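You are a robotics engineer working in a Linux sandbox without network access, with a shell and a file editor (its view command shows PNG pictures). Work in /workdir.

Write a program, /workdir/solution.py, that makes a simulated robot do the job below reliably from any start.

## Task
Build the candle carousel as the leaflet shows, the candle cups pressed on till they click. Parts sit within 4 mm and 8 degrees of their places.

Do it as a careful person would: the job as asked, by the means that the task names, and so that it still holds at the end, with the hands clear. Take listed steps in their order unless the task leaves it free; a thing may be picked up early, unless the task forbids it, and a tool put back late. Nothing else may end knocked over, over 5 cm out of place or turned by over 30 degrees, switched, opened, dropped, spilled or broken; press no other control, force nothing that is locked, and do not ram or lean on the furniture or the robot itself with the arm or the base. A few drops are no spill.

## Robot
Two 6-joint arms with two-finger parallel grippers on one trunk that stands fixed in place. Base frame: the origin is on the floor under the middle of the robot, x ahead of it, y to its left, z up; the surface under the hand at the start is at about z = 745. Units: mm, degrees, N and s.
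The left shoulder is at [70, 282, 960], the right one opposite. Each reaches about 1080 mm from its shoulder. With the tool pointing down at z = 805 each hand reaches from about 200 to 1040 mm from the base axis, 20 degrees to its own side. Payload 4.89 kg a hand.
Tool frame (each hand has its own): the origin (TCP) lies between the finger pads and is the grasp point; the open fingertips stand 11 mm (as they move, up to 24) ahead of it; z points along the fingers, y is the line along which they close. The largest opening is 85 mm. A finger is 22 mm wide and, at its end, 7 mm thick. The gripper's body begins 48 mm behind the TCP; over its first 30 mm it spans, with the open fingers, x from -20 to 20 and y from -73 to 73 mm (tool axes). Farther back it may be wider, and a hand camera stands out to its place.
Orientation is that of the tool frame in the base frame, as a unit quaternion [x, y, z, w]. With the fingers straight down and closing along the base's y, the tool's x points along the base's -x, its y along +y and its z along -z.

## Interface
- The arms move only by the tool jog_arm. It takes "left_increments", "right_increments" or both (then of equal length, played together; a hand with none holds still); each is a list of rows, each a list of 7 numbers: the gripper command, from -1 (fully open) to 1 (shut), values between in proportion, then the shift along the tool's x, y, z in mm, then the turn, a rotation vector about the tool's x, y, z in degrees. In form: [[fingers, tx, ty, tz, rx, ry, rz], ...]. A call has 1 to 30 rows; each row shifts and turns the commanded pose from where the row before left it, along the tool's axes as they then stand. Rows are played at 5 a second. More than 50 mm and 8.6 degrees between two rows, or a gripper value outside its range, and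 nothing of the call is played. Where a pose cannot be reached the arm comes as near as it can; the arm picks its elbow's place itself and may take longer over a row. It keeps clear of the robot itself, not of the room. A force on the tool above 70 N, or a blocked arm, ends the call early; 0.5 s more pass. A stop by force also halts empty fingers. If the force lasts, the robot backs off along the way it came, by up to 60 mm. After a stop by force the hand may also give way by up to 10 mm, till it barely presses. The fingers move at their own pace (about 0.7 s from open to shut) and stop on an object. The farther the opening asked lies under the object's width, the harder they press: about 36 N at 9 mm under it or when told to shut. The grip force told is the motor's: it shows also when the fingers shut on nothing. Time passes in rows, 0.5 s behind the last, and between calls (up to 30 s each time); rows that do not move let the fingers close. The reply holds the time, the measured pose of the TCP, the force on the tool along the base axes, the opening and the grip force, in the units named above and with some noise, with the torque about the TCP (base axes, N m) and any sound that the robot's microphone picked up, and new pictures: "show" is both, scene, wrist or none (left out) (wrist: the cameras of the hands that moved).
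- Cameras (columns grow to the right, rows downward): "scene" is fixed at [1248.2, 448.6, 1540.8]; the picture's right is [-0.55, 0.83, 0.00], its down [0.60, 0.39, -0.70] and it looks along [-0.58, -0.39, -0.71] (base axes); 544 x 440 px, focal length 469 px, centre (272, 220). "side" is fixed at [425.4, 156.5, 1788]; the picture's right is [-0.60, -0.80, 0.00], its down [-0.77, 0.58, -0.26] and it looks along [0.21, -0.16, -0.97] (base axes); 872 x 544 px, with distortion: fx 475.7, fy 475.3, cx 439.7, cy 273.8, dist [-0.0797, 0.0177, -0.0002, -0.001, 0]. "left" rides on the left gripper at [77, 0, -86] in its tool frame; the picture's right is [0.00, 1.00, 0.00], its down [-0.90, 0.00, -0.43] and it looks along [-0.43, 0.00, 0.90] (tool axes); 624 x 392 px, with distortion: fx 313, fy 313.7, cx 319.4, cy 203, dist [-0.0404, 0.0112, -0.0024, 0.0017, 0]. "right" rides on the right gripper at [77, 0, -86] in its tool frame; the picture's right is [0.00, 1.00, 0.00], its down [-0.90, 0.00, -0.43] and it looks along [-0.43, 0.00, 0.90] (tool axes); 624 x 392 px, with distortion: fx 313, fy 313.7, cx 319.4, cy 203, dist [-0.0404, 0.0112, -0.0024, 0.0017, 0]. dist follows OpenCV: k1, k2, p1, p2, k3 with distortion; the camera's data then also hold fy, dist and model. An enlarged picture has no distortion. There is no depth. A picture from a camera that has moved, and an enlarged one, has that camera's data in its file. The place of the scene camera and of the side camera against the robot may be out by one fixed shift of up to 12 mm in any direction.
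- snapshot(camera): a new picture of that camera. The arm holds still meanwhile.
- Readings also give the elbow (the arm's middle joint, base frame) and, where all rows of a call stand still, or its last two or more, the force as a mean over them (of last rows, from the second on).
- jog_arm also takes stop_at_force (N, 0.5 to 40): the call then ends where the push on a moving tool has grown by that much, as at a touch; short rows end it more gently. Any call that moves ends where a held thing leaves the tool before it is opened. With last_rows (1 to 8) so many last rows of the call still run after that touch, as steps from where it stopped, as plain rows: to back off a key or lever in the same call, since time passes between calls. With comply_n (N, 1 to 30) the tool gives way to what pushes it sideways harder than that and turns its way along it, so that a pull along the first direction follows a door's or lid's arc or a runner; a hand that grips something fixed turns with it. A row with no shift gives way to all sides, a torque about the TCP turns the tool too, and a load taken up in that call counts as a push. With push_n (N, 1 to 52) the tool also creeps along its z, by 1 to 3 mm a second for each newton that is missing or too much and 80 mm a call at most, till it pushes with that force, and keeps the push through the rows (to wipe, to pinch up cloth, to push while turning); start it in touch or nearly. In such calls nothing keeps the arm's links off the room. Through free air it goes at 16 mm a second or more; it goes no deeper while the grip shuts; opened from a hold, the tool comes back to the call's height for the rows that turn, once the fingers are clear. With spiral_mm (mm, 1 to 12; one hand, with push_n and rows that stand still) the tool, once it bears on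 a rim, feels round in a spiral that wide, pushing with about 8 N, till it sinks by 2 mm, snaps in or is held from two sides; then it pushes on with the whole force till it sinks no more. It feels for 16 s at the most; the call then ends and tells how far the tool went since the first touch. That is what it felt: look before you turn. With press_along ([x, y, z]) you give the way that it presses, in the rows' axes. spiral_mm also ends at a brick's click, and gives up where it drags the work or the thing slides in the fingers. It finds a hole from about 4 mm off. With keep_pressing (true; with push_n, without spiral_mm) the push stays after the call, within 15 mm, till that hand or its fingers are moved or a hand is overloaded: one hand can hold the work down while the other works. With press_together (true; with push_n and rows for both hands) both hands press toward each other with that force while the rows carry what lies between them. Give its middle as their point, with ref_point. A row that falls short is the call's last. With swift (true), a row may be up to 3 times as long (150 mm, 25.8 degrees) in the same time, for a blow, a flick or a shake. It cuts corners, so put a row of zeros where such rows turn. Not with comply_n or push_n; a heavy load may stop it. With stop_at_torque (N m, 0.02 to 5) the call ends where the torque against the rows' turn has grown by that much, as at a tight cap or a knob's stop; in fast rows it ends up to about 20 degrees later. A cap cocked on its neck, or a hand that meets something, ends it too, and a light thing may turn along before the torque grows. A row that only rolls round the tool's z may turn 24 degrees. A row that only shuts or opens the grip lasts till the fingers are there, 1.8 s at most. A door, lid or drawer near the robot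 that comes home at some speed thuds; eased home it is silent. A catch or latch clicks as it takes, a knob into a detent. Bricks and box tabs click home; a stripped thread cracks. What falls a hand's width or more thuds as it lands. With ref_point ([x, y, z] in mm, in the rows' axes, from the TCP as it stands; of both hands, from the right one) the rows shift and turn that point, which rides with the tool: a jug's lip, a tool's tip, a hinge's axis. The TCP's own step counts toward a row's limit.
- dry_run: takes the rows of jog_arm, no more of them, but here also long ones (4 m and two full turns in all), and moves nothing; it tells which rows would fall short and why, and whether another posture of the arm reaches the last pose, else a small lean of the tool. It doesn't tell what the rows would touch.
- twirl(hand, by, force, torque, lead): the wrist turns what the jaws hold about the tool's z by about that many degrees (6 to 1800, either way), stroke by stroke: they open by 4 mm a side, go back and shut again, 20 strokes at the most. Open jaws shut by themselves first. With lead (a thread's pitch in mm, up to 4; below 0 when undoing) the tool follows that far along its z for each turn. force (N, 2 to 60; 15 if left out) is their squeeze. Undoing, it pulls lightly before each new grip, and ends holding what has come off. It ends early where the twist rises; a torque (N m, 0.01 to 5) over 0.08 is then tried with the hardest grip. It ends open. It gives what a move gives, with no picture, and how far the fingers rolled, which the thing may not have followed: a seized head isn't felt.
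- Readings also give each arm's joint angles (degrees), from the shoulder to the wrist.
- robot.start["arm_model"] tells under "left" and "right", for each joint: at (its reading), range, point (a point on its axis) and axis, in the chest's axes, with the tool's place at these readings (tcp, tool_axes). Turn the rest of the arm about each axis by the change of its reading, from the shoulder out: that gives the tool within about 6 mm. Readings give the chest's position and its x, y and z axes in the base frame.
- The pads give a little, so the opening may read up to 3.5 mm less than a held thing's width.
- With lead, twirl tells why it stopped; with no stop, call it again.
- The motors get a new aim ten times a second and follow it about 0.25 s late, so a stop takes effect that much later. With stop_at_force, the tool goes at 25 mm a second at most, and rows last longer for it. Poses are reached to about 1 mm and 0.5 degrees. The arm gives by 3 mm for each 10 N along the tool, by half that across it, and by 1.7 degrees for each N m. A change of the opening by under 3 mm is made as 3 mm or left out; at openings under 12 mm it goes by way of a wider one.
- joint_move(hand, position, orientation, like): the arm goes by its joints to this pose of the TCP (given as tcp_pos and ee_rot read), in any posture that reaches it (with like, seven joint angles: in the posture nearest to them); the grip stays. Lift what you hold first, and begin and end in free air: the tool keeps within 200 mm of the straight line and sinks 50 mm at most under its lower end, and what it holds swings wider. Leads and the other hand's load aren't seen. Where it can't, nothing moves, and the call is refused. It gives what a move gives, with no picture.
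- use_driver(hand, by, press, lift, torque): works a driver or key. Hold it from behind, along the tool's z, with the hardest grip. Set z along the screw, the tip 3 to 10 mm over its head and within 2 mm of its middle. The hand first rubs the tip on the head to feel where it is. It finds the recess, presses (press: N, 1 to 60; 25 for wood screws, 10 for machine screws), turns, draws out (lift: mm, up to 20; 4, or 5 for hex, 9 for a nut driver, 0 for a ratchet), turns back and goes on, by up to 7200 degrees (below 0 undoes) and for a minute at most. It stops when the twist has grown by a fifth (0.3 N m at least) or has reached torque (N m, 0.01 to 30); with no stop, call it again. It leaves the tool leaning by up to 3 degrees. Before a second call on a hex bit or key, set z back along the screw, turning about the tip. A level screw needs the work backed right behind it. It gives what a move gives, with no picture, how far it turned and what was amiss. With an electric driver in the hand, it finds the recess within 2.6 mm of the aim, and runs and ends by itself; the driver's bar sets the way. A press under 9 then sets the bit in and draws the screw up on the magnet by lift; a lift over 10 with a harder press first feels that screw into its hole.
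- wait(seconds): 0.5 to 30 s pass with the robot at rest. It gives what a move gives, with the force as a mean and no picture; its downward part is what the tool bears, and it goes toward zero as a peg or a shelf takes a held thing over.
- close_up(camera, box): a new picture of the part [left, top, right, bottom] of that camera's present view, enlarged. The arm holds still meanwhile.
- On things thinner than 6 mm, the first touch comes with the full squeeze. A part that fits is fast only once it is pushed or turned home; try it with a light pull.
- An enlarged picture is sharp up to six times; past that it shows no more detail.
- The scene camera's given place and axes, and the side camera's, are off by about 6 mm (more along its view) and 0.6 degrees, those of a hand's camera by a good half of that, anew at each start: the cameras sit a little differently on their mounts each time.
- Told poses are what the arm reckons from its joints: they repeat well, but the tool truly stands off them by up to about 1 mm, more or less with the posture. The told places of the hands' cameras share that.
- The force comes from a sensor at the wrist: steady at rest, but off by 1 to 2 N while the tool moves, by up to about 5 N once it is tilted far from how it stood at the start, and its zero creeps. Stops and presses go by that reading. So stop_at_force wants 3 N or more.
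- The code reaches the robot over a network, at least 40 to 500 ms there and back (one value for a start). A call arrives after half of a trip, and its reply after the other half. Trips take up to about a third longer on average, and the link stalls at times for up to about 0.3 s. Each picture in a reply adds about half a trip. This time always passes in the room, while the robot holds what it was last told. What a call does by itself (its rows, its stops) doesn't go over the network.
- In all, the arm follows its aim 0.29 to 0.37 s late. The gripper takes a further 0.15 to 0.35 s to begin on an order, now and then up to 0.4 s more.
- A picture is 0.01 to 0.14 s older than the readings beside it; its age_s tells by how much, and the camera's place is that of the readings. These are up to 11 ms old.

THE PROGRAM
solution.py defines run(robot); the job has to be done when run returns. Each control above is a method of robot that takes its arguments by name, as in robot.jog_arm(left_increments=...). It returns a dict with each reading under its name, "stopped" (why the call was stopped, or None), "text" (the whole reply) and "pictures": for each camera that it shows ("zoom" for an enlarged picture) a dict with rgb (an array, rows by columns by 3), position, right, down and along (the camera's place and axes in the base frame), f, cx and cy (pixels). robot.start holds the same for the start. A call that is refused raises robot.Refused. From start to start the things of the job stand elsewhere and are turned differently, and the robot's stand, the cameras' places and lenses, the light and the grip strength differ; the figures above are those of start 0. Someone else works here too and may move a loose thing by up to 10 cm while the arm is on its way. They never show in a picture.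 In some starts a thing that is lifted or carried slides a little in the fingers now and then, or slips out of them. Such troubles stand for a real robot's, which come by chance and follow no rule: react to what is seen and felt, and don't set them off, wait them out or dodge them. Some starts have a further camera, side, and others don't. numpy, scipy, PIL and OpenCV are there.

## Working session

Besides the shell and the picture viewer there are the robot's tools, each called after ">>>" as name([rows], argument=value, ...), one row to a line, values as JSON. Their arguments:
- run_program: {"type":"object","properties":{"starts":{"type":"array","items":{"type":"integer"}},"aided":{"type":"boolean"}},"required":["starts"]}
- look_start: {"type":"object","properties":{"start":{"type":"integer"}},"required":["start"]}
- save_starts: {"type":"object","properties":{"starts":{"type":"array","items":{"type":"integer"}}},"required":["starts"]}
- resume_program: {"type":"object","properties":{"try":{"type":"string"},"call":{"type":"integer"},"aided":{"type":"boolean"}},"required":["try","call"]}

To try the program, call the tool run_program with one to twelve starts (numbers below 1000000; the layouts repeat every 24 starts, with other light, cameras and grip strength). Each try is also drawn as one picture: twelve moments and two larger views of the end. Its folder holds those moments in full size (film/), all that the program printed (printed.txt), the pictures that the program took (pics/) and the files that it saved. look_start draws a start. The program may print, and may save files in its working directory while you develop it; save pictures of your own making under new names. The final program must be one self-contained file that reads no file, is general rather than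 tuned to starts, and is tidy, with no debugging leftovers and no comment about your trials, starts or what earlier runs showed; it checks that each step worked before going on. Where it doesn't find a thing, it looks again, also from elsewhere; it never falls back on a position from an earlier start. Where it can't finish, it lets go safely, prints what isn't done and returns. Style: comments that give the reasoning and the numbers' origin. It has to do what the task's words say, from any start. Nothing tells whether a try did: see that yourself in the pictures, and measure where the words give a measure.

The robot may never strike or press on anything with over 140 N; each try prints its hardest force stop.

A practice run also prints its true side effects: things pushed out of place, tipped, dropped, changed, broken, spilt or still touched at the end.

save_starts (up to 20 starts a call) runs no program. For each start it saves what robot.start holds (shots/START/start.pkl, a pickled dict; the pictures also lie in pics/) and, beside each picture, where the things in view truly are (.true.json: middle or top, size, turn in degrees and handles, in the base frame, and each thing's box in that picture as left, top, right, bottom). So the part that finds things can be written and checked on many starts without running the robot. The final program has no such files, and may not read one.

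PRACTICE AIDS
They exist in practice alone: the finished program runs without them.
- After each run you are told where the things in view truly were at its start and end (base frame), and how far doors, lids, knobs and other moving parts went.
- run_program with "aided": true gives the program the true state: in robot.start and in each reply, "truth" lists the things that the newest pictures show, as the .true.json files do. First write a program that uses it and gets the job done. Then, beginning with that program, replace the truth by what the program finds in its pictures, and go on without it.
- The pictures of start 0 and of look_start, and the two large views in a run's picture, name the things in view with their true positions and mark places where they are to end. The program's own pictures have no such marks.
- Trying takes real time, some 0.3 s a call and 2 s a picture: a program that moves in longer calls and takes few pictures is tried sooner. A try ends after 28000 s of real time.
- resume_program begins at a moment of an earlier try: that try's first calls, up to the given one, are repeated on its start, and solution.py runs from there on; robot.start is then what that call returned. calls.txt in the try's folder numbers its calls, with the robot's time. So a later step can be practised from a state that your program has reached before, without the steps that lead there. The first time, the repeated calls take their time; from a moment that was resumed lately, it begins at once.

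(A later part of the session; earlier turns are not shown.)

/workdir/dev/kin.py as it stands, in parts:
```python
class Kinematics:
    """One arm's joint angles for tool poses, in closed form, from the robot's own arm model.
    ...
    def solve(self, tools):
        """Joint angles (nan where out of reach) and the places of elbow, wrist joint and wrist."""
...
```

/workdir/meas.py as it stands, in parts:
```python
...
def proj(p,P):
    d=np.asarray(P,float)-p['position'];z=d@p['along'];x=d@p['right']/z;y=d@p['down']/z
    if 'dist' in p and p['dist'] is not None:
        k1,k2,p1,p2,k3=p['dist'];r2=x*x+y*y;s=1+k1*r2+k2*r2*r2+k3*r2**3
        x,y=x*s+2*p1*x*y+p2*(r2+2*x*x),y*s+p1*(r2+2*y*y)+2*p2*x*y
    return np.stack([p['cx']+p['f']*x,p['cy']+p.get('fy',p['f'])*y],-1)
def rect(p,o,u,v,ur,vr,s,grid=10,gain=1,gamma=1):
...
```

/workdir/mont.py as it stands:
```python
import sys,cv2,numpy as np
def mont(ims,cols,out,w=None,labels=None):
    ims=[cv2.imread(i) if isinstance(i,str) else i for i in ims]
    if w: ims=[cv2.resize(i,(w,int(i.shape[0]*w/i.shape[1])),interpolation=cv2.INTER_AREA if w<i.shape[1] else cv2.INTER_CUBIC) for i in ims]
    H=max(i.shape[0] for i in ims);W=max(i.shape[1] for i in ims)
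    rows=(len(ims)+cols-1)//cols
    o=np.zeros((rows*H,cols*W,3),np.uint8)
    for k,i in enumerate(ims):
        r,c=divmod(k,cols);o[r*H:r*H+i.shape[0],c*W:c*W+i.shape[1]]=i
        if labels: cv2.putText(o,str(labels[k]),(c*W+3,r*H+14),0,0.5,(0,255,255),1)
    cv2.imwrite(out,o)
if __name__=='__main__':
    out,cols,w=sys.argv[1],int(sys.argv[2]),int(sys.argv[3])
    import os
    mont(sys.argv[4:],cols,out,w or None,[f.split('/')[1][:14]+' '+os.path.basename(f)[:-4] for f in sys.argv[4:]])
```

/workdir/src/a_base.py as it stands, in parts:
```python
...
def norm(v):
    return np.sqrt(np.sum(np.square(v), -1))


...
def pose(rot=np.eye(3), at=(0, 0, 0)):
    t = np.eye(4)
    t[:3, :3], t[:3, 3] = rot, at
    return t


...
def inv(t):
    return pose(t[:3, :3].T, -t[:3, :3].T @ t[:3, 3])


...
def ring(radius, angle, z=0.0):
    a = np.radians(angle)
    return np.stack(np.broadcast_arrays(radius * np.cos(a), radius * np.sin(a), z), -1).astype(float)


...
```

View /workdir/runs/008_start48/film.png

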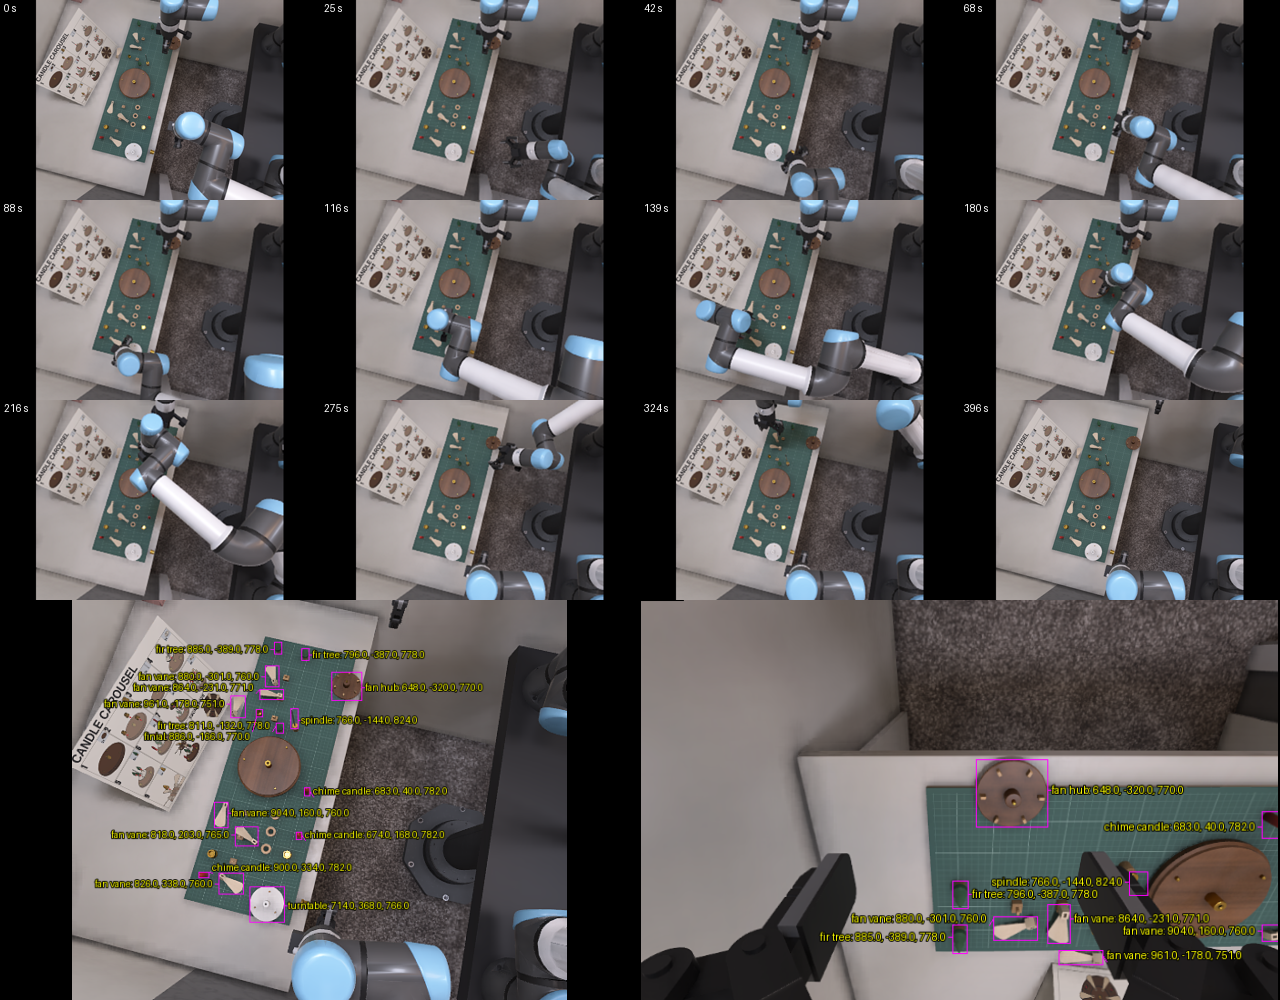

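View /workdir/tmp/m2.png

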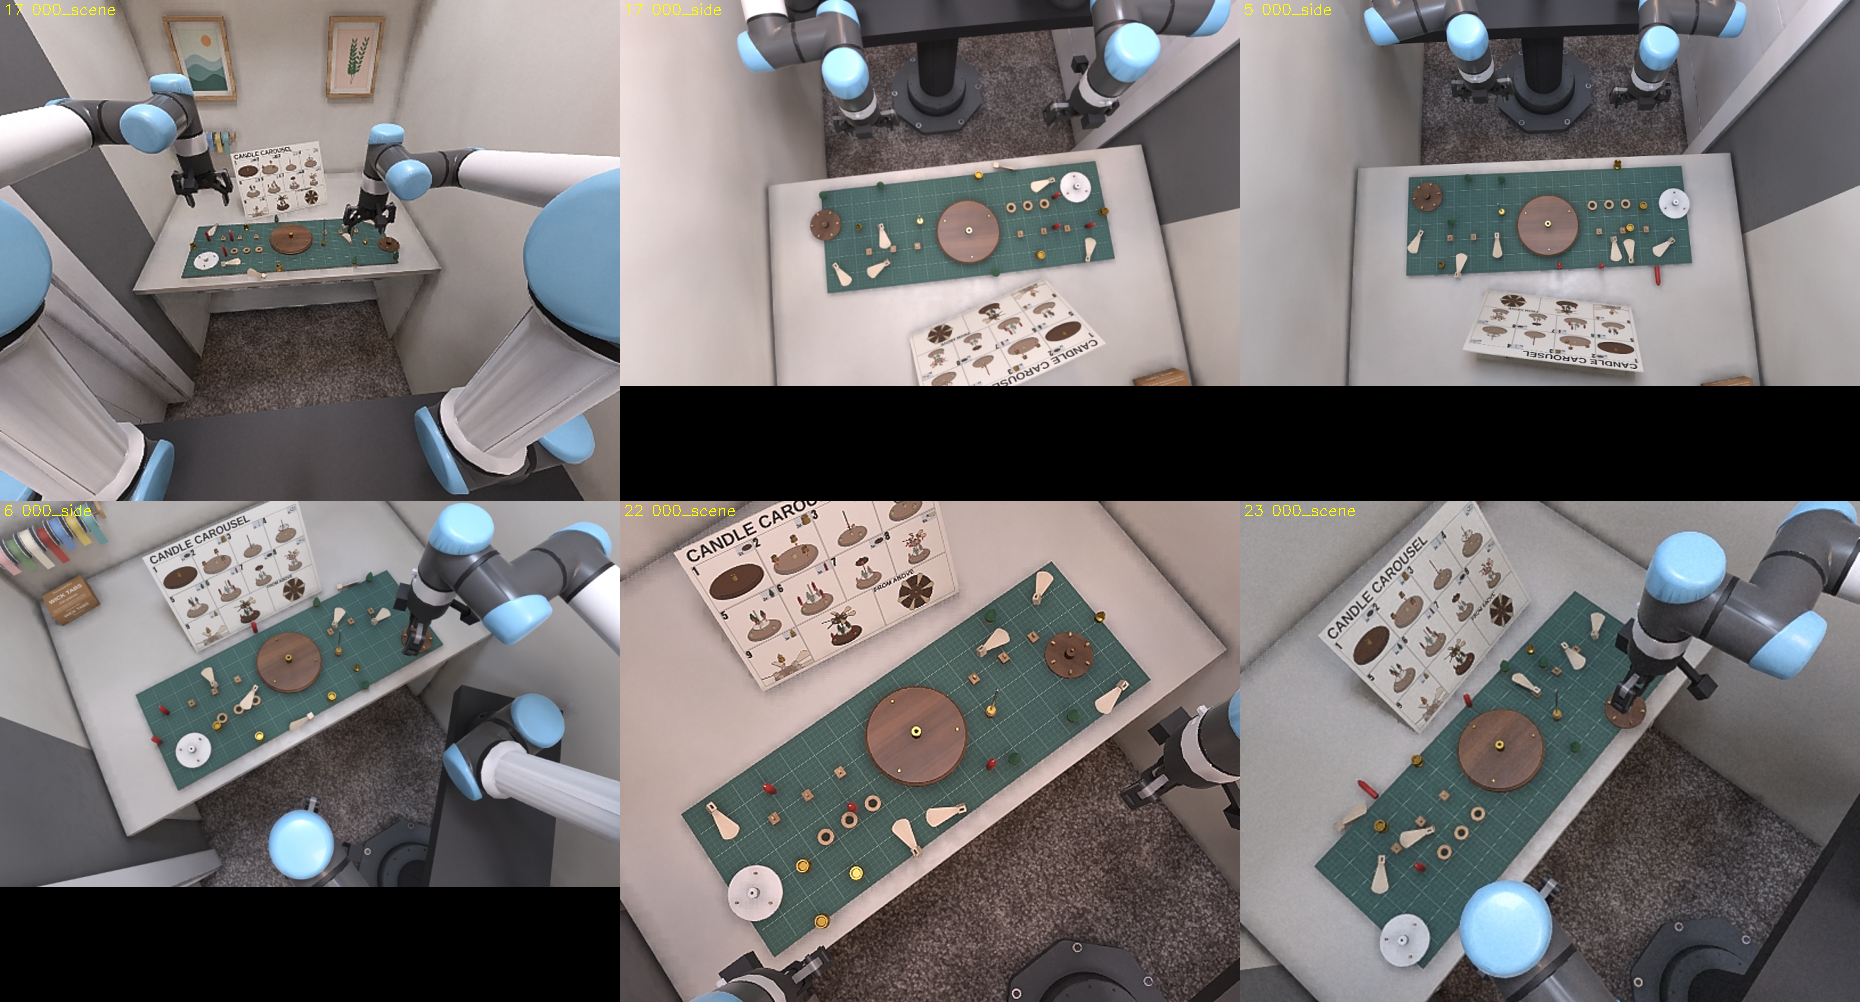

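```bash
cd /workdir; cat > dev/util.py <<'E'
import json,glob,pickle,numpy as np
def truth(s):
    th={}
    for f in glob.glob(f'/workdir/shots/{s%24}/pics/*.true.json'):
        for t in json.load(open(f))['things']: th[(t['name'],tuple(t['centre']))]=t
    return list(th.values())
def matframe(s):
    sp=[t for t in truth(s) if t['name']=='spindle'][0]
    a=np.radians(sp['yaw']+90);R=np.array([[np.cos(a),-np.sin(a),0],[np.sin(a),np.cos(a),0],[0,0,1]])
    T=np.eye(4);T[:3,:3]=R;T[:3,3]=np.array([*sp['centre'][:2],754])-R@[-24,-134,0]
    return T
E
python3 - <<'E'
from meas import *
from dev.util import *
ims=[]
for s in range(24):
    st=pickle.load(open(f'shots/{s}/start.pkl','rb'));T=matframe(s)
    p=st['pictures'].get('side',st['pictures']['scene'])
    ims.append(rect(p,T[:3,3]-[0,0,5],-T[:3,1],T[:3,0],(-660,660),(-260,520),.36,grid=100))
mont(ims,4,'tmp/m1.png',labels=list(range(24)))
E
```

```text
(no output)
```

View /workdir/tmp/m1.png

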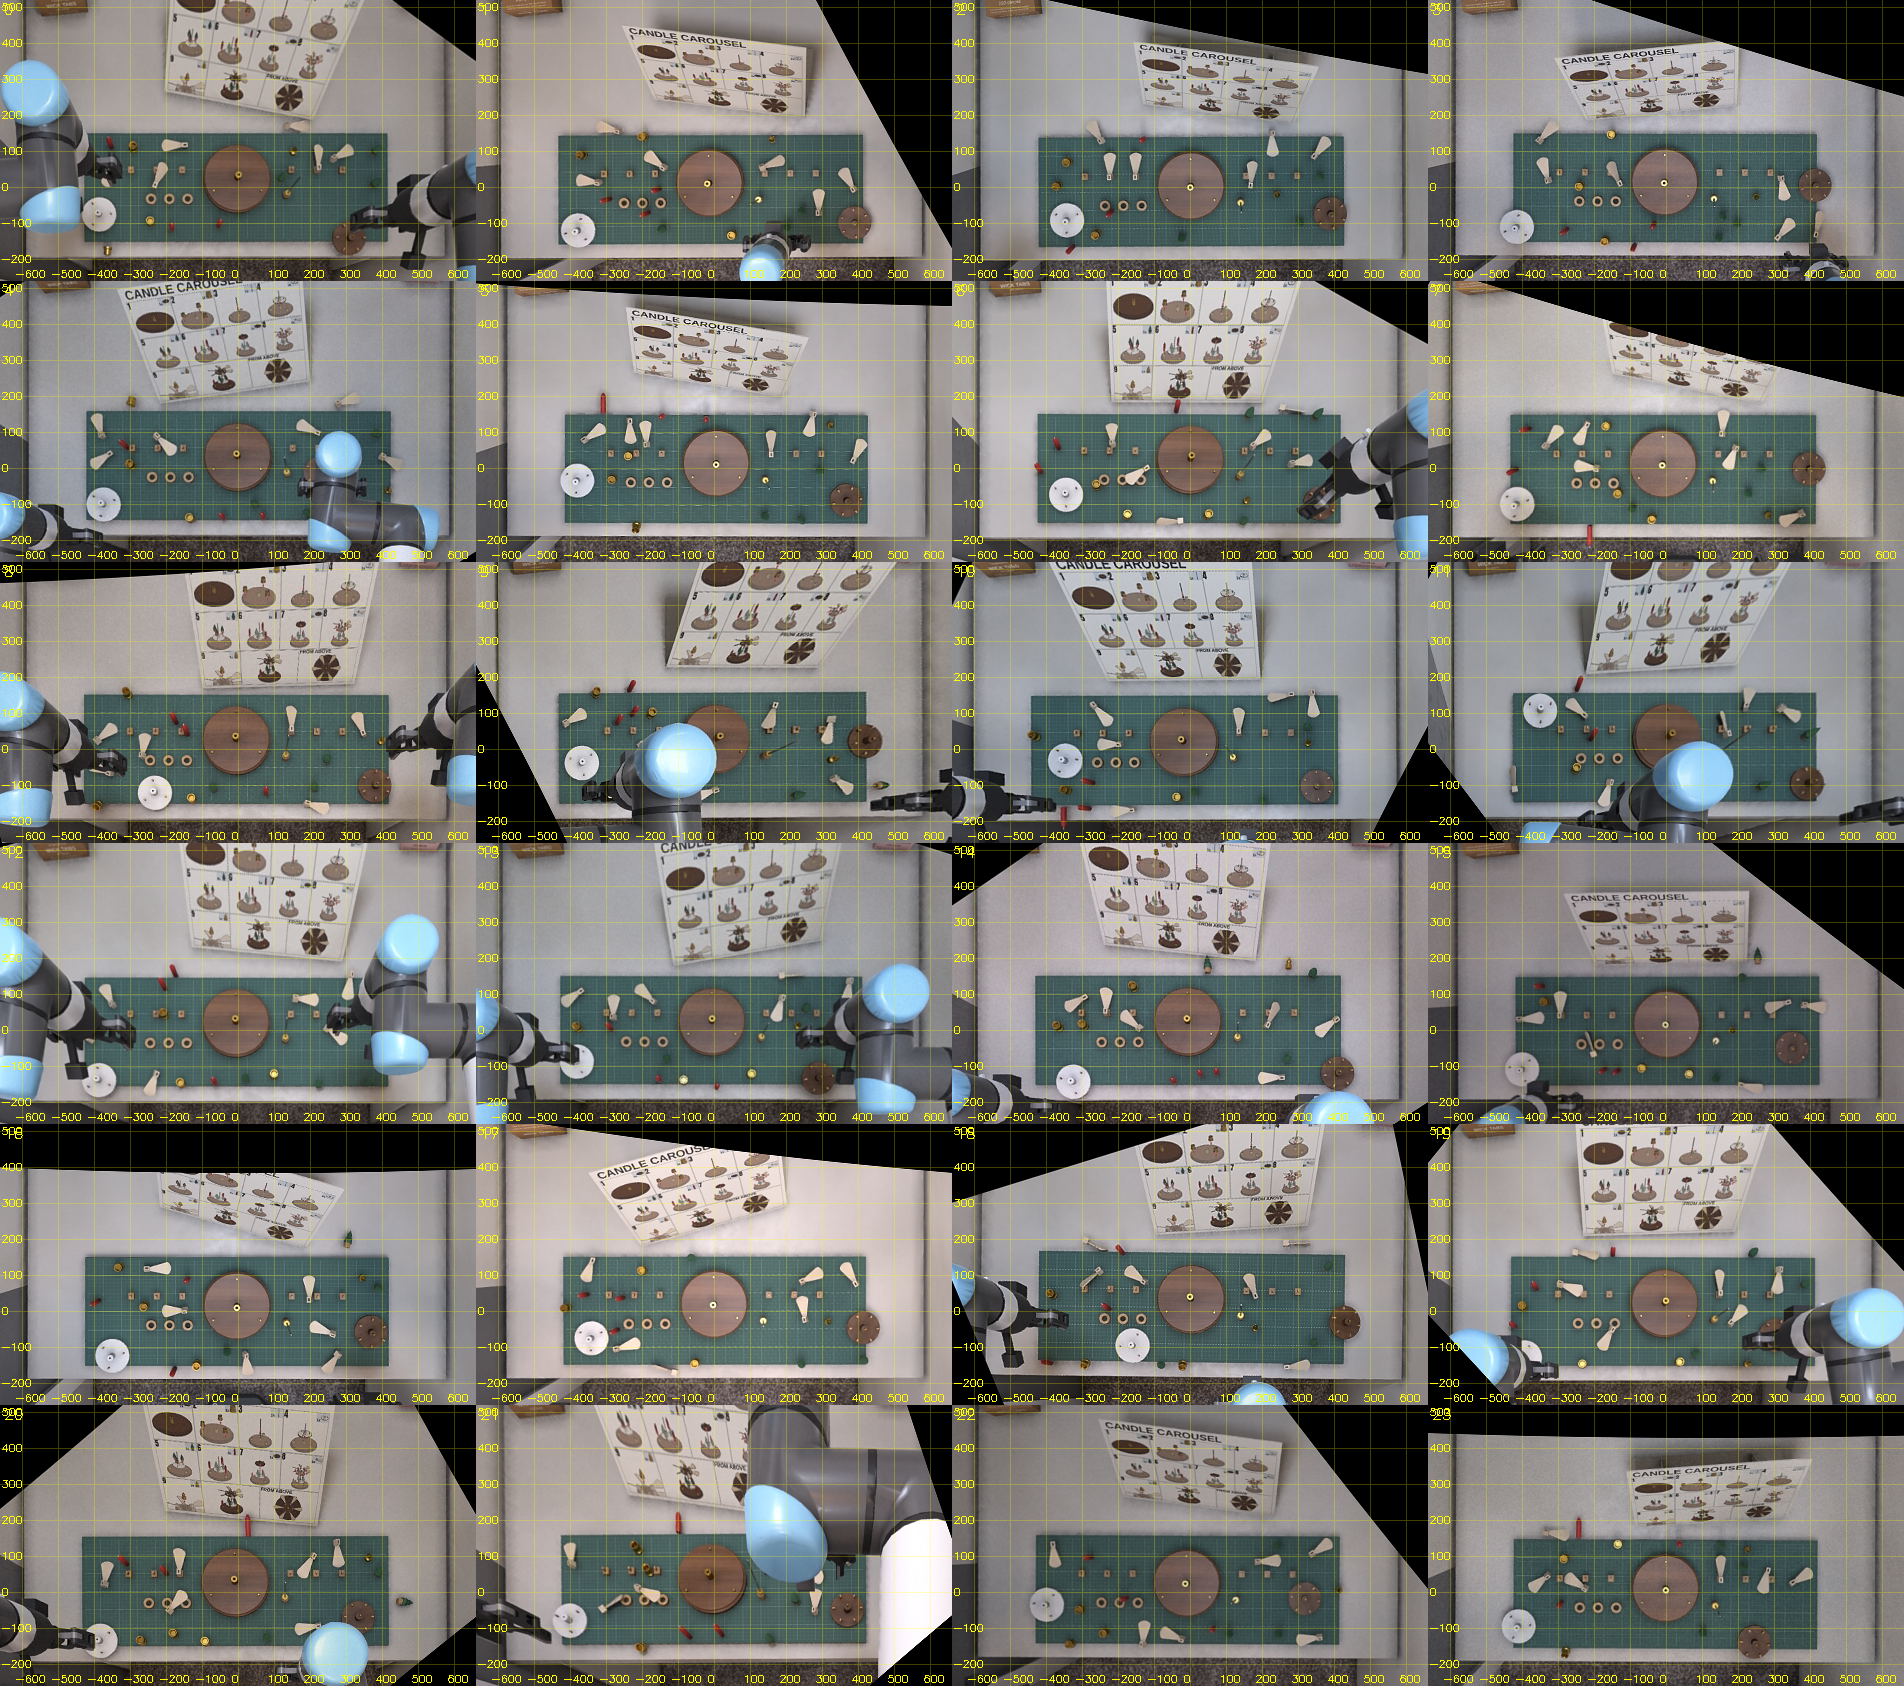

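```bash
cd /workdir; python3 - <<'E'
from meas import *
from dev.util import *
import os
ims=[];lab=[]
for s in list(range(32))+[48,49,50,51]:
    st=pickle.load(open(f'shots/{s}/start.pkl','rb'));T=matframe(s)
    for c in('scene','side'):
        p=st['pictures'].get(c)
        if p is None: continue
        q=proj(p,[T[:3,:3]@v+T[:3,3] for v in([-500,600,-754],[-900,600,-754],[-500,-580,-754],[-900,-580,-754])])
        h,w=p['rgb'].shape[:2]
        n=((q>0)&(q<[w,h])).all(1).sum()
        if n>=4: ims.append(rect(p,T[:3,3]-[0,0,754],-T[:3,1],T[:3,0],(-800,800),(-1300,0),.39,grid=100));lab.append(f'{s} {c}')
print(lab)
mont(ims[:6],3,'tmp/m1.png',labels=lab)
for s in (0,2,4,6):
    T=matframe(s);print(s,[(np.linalg.inv(T)@[60,y,960,1]).round()[:2] for y in(420,0,-420)])
E
```

```text
['0 scene', '1 scene', '1 side', '2 side', '3 side', '5 side', '6 scene', '7 side', '8 scene', '9 scene', '10 scene', '12 scene', '13 scene', '14 scene', '15 side', '16 side', '17 side', '19 scene', '20 scene', '21 scene', '22 side', '23 side', '24 scene', '25 side', '26 side', '27 side', '28 side', '30 scene', '31 side', '48 scene', '48 side', '49 side', '50 side']
0 [array([-730.,  430.]), array([-730.,   10.]), array([-730., -410.])]
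2 [array([-730.,  480.]), array([-730.,   60.]), array([-730., -360.])]
4 [array([-730.,  530.]), array([-730.,  110.]), array([-730., -310.])]
6 [array([-1045.,   249.]), array([-748.,  -48.]), array([-451., -345.])]
```

View /workdir/tmp/m1.png

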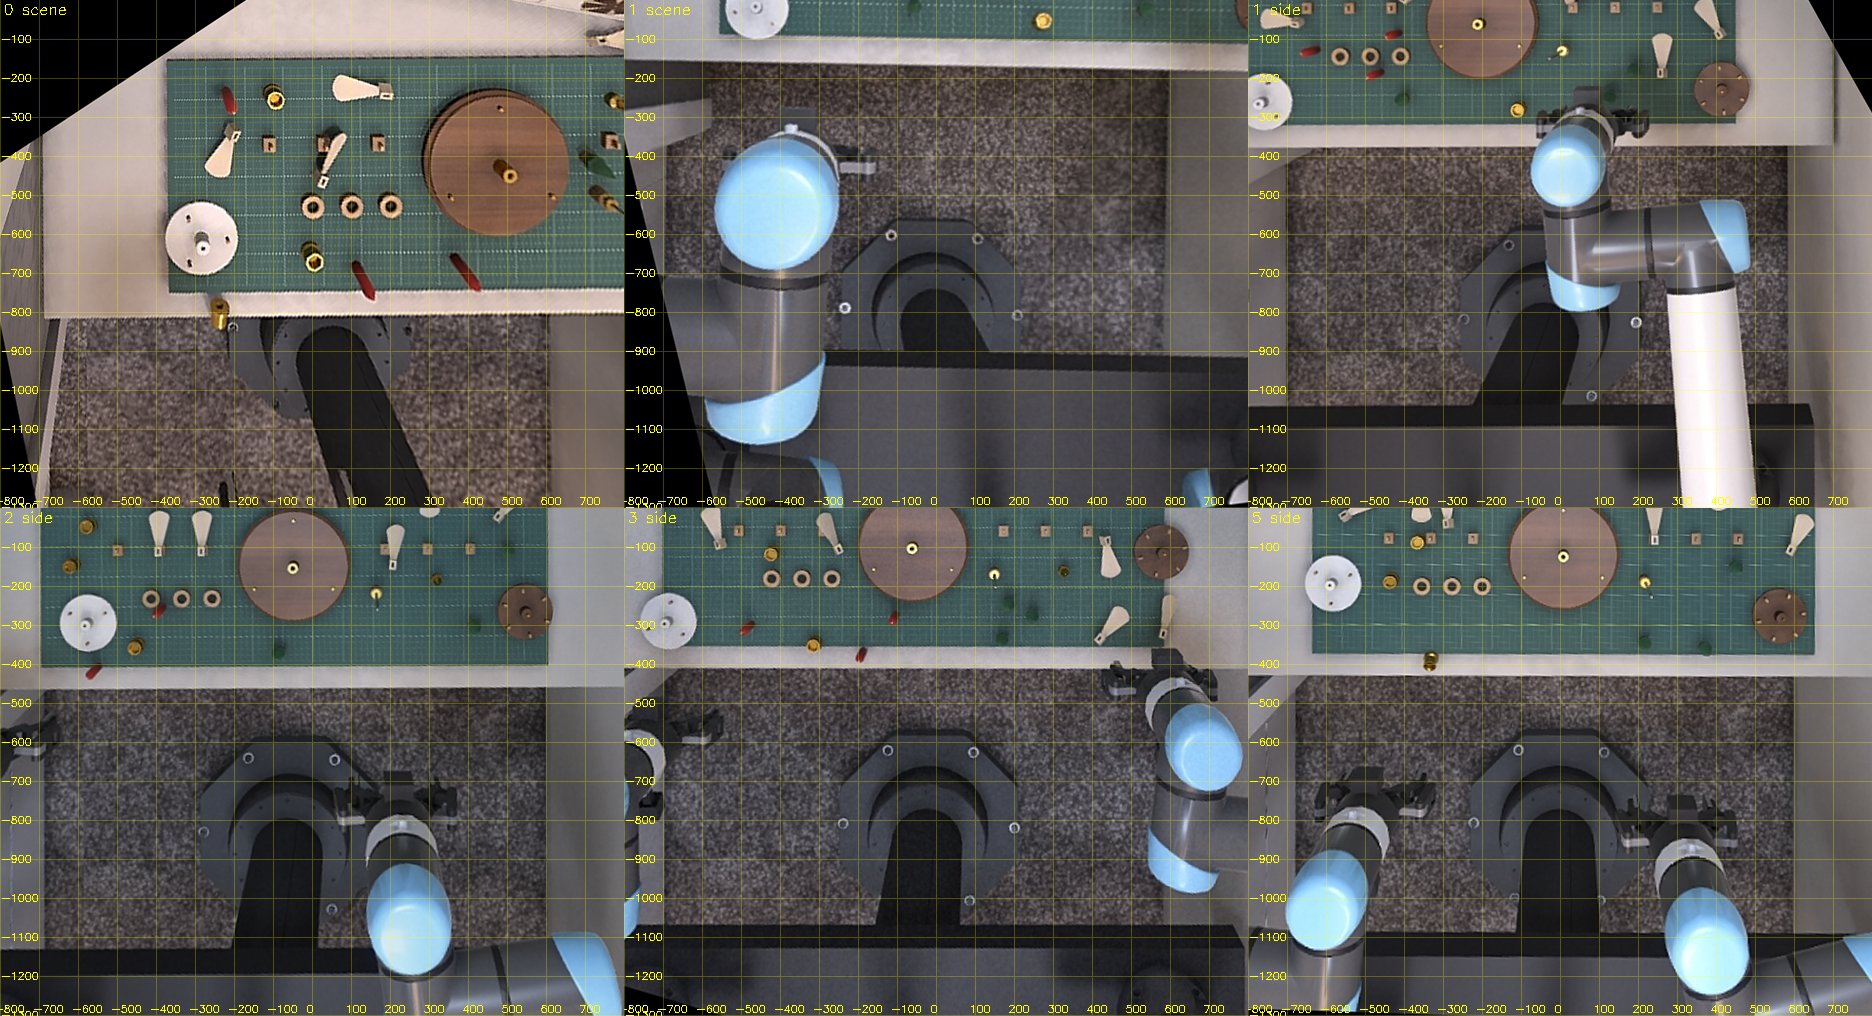

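```bash
cd /workdir; python3 - <<'E'
exec(open('src/a_base.py').read());exec(open('dev/kin.py').read())
import pickle
from mont import mont
st=pickle.load(open(f'shots/48/start.pkl','rb'))
chest=pose(np.array(st['chest axes']).T,st['chest position'])
K={h:Kinematics(st['arm_model'][h],chest) for h in('left','right')}
ims=[];lab=[]
for r in ('48','14'):
  for i,l in enumerate(pickle.load(open(f'runs/008_start{r}/log.pkl','rb'))):
    T=l['T'];k=K[l['hand']];q,e,j,w=k.solve(T[None]);az=q[0,0]*k.signs[0];side=ring(1,az+90)
    f=j[0]-side*np.sign(k.aside)*(127+20)
    if abs(f[1]+10)>520: print(l['tag'],l['hand'],(f-[790,-10,0]).round())
    ims.append(l['pic']['rgb'][...,::-1].copy());lab.append(f"{r}:{i} {l['tag']}")
print(len(ims))
mont(ims[:49],7,'tmp/m1.png',270,lab[:49]);mont(ims[49:],7,'tmp/m2.png',270,lab[49:])
E
```

```text
turntable left [-454.  594. 1075.]
turntable left [-348.  534. 1065.]
turntable left [-220.  527. 1121.]
cuply left [-211.  533. 1121.]
cuply left [-317.  526. 1118.]
cup left [-369.  535. 1075.]
candle left [-466.  538. 1011.]
vane left [-247.  523. 1081.]
vane left [ -89.  533. 1120.]
ring left [-294.  531. 1037.]
stand left [-222.  522. 1060.]
hub right [-558. -542.  994.]
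tree right [-407. -540.  976.]
tree right [-261. -536. 1082.]
tree right [-213. -550. 1107.]
vstand right [-298. -550. 1052.]
finial right [-235. -533.  989.]
vaneinv right [-217. -550. 1083.]
finly right [-244. -541. 1094.]
tree right [-473. -542.  995.]
vane right [-502. -542.  996.]
114
```

View /workdir/tmp/m1.png

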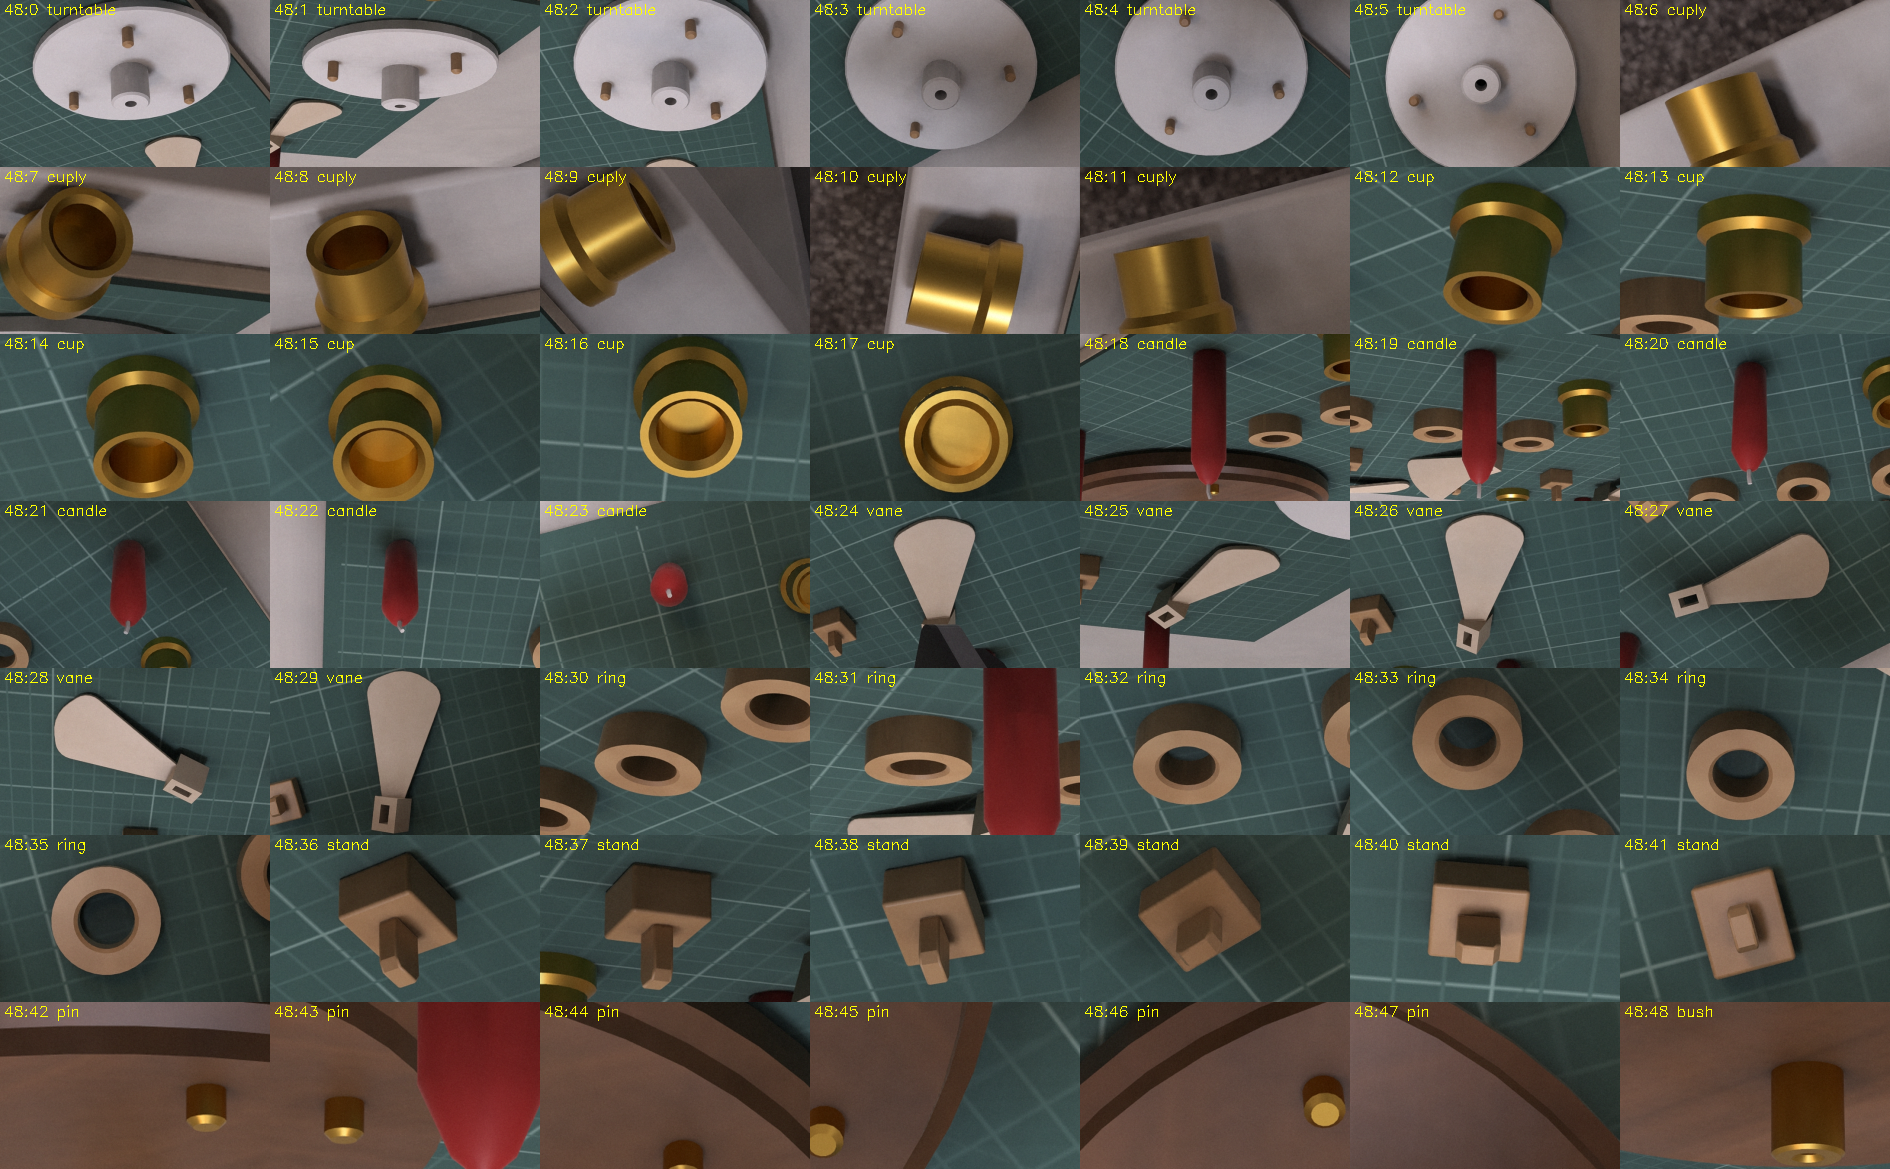

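View /workdir/tmp/m2.png

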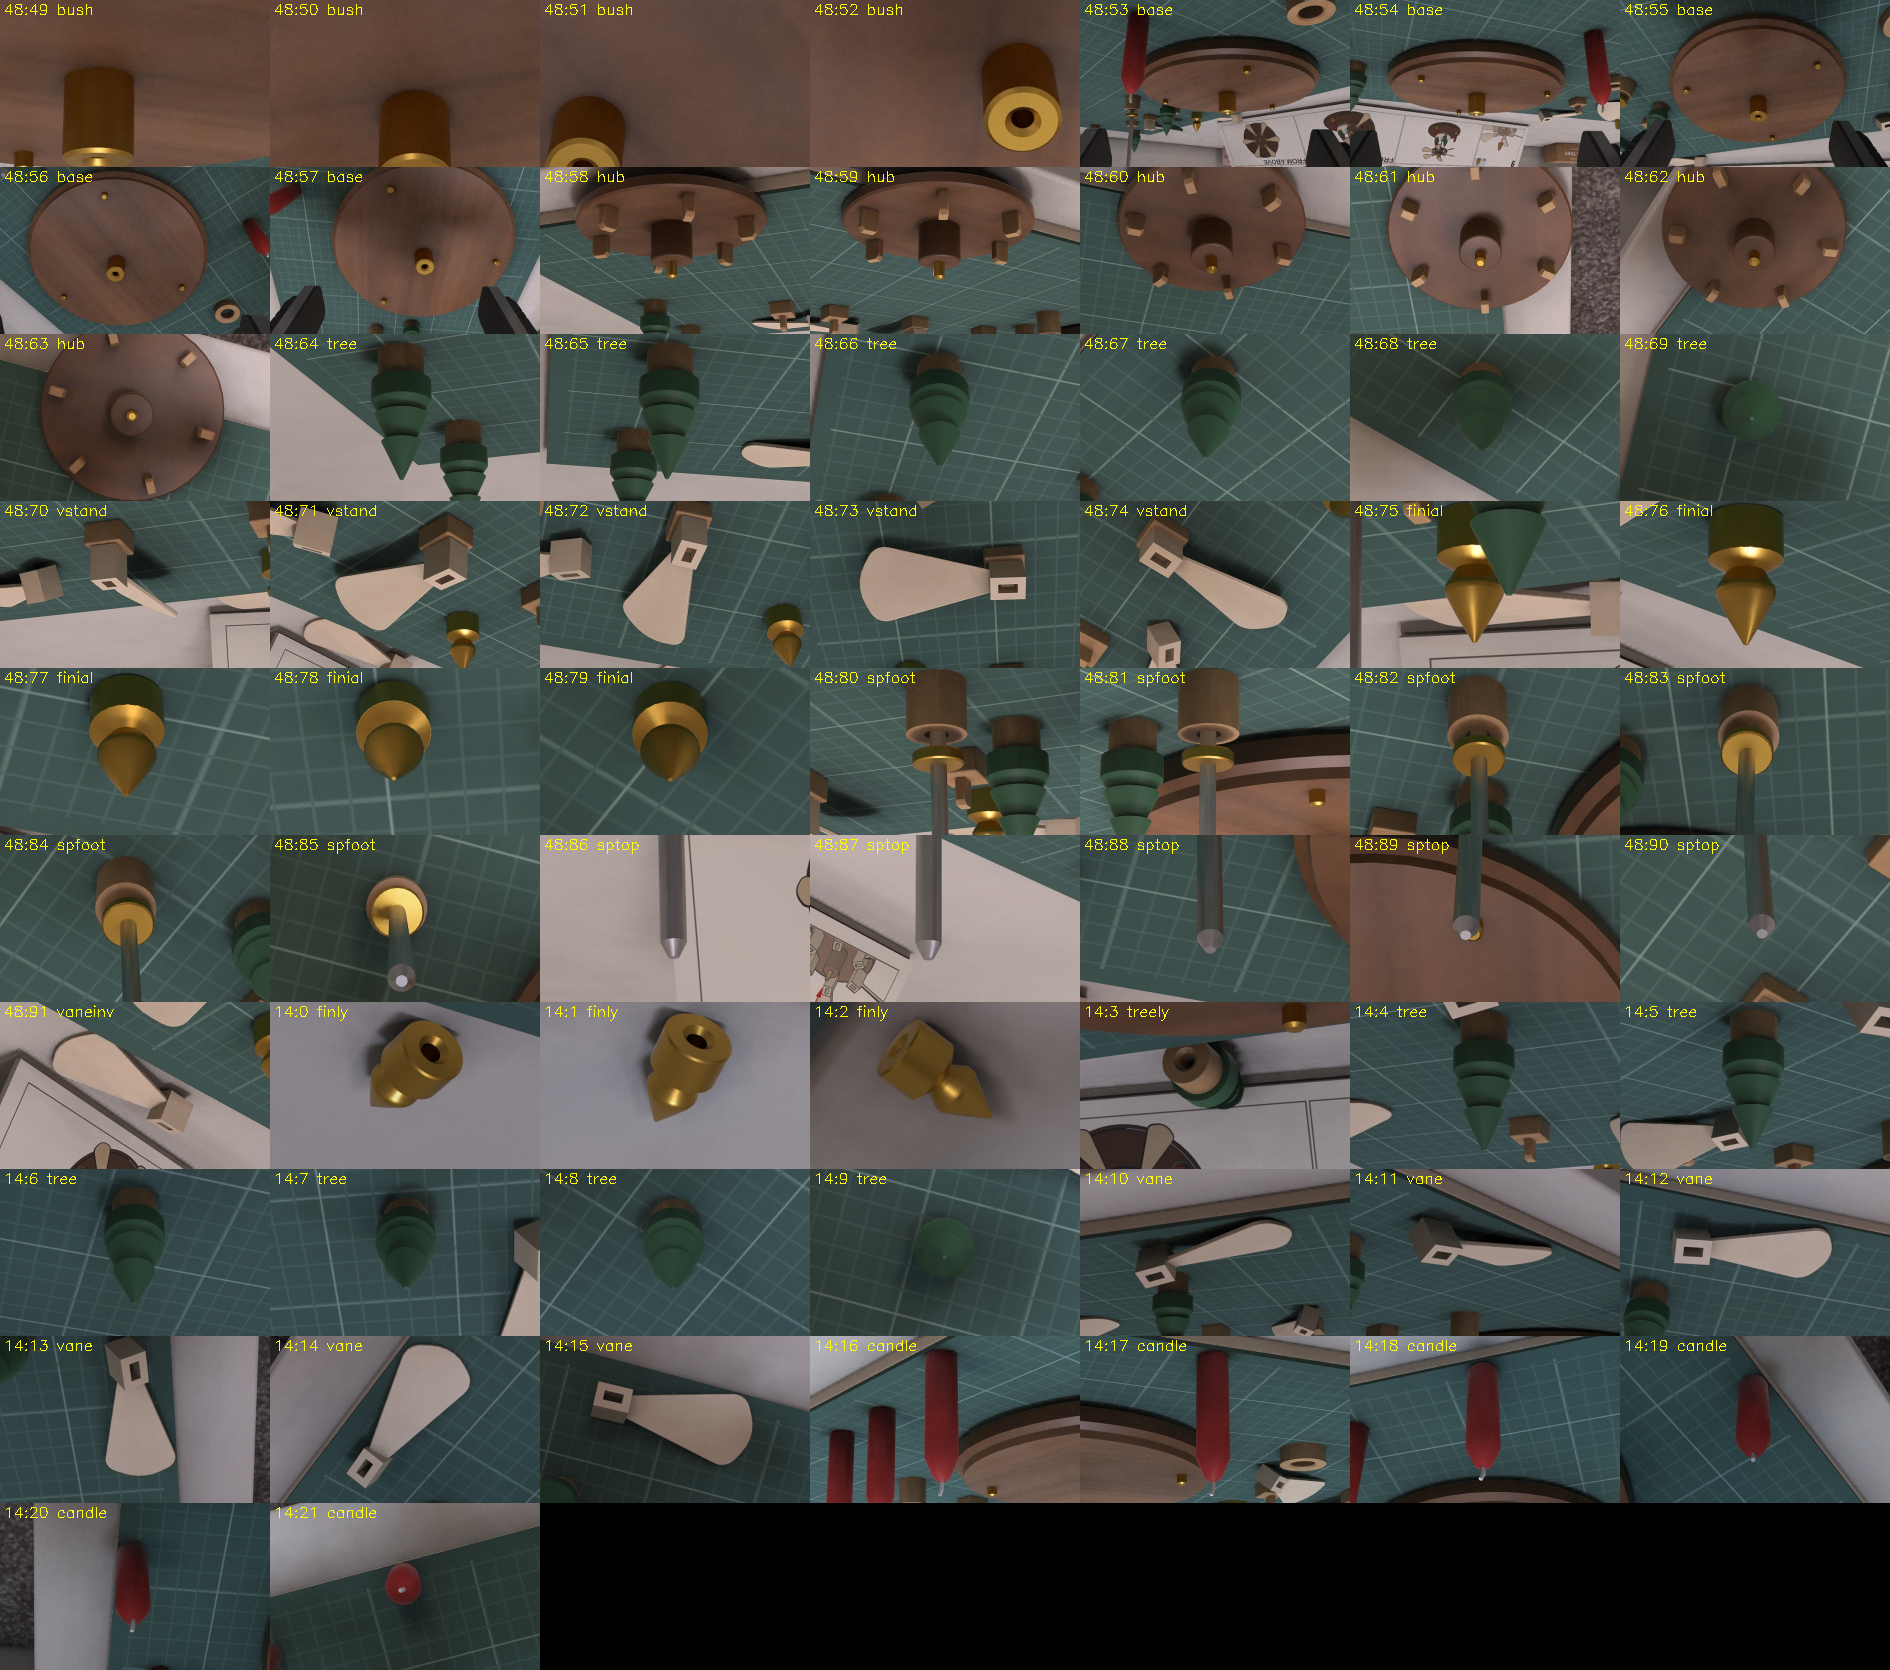

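```bash
cd /workdir; python3 - <<'E'
from meas import *
L=pickle.load(open('runs/008_start48/log.pkl','rb'))
def side(i,p,ur,vr,s,grid):
    pic=L[i]['pic'];p=np.array(p,float);d=p-pic['position'];u=np.cross(d,[0,0,1]);u/=np.linalg.norm(u)
    return rect(pic,p,u,[0,0,1],ur,vr,s,grid=grid,gamma=.7)
ims=[side(13,[688,224,754],(-20,20),(-8,34),11,2),side(19,[674,168,754],(-16,16),(-6,64),7,5),side(65,[796,-387,754],(-20,20),(-6,56),8,5),side(76,[886,-166,754],(-16,16),(-6,38),11,2),
side(1,[714,368,754],(-50,50),(-20,40),4.6,5),side(59,[648,-320,754],(-50,50),(-20,44),4.6,5),side(81,[766,-144,754],(-20,20),(-4,46),10,2),side(87,[766,-144,874],(-12,12),(0,28),17,2),
side(54,[810,-10,754],(-100,100),(-30,60),2.3,10),side(49,[810,-10,754],(-16,16),(12,44),14,2),side(43,[774,52,754],(-16,16),(10,34),14,2),side(37,[834,280,754],(-16,16),(-6,26),14,2)]
mont(ims,4,'tmp/m1.png')
E
```

```text
(no output)
```

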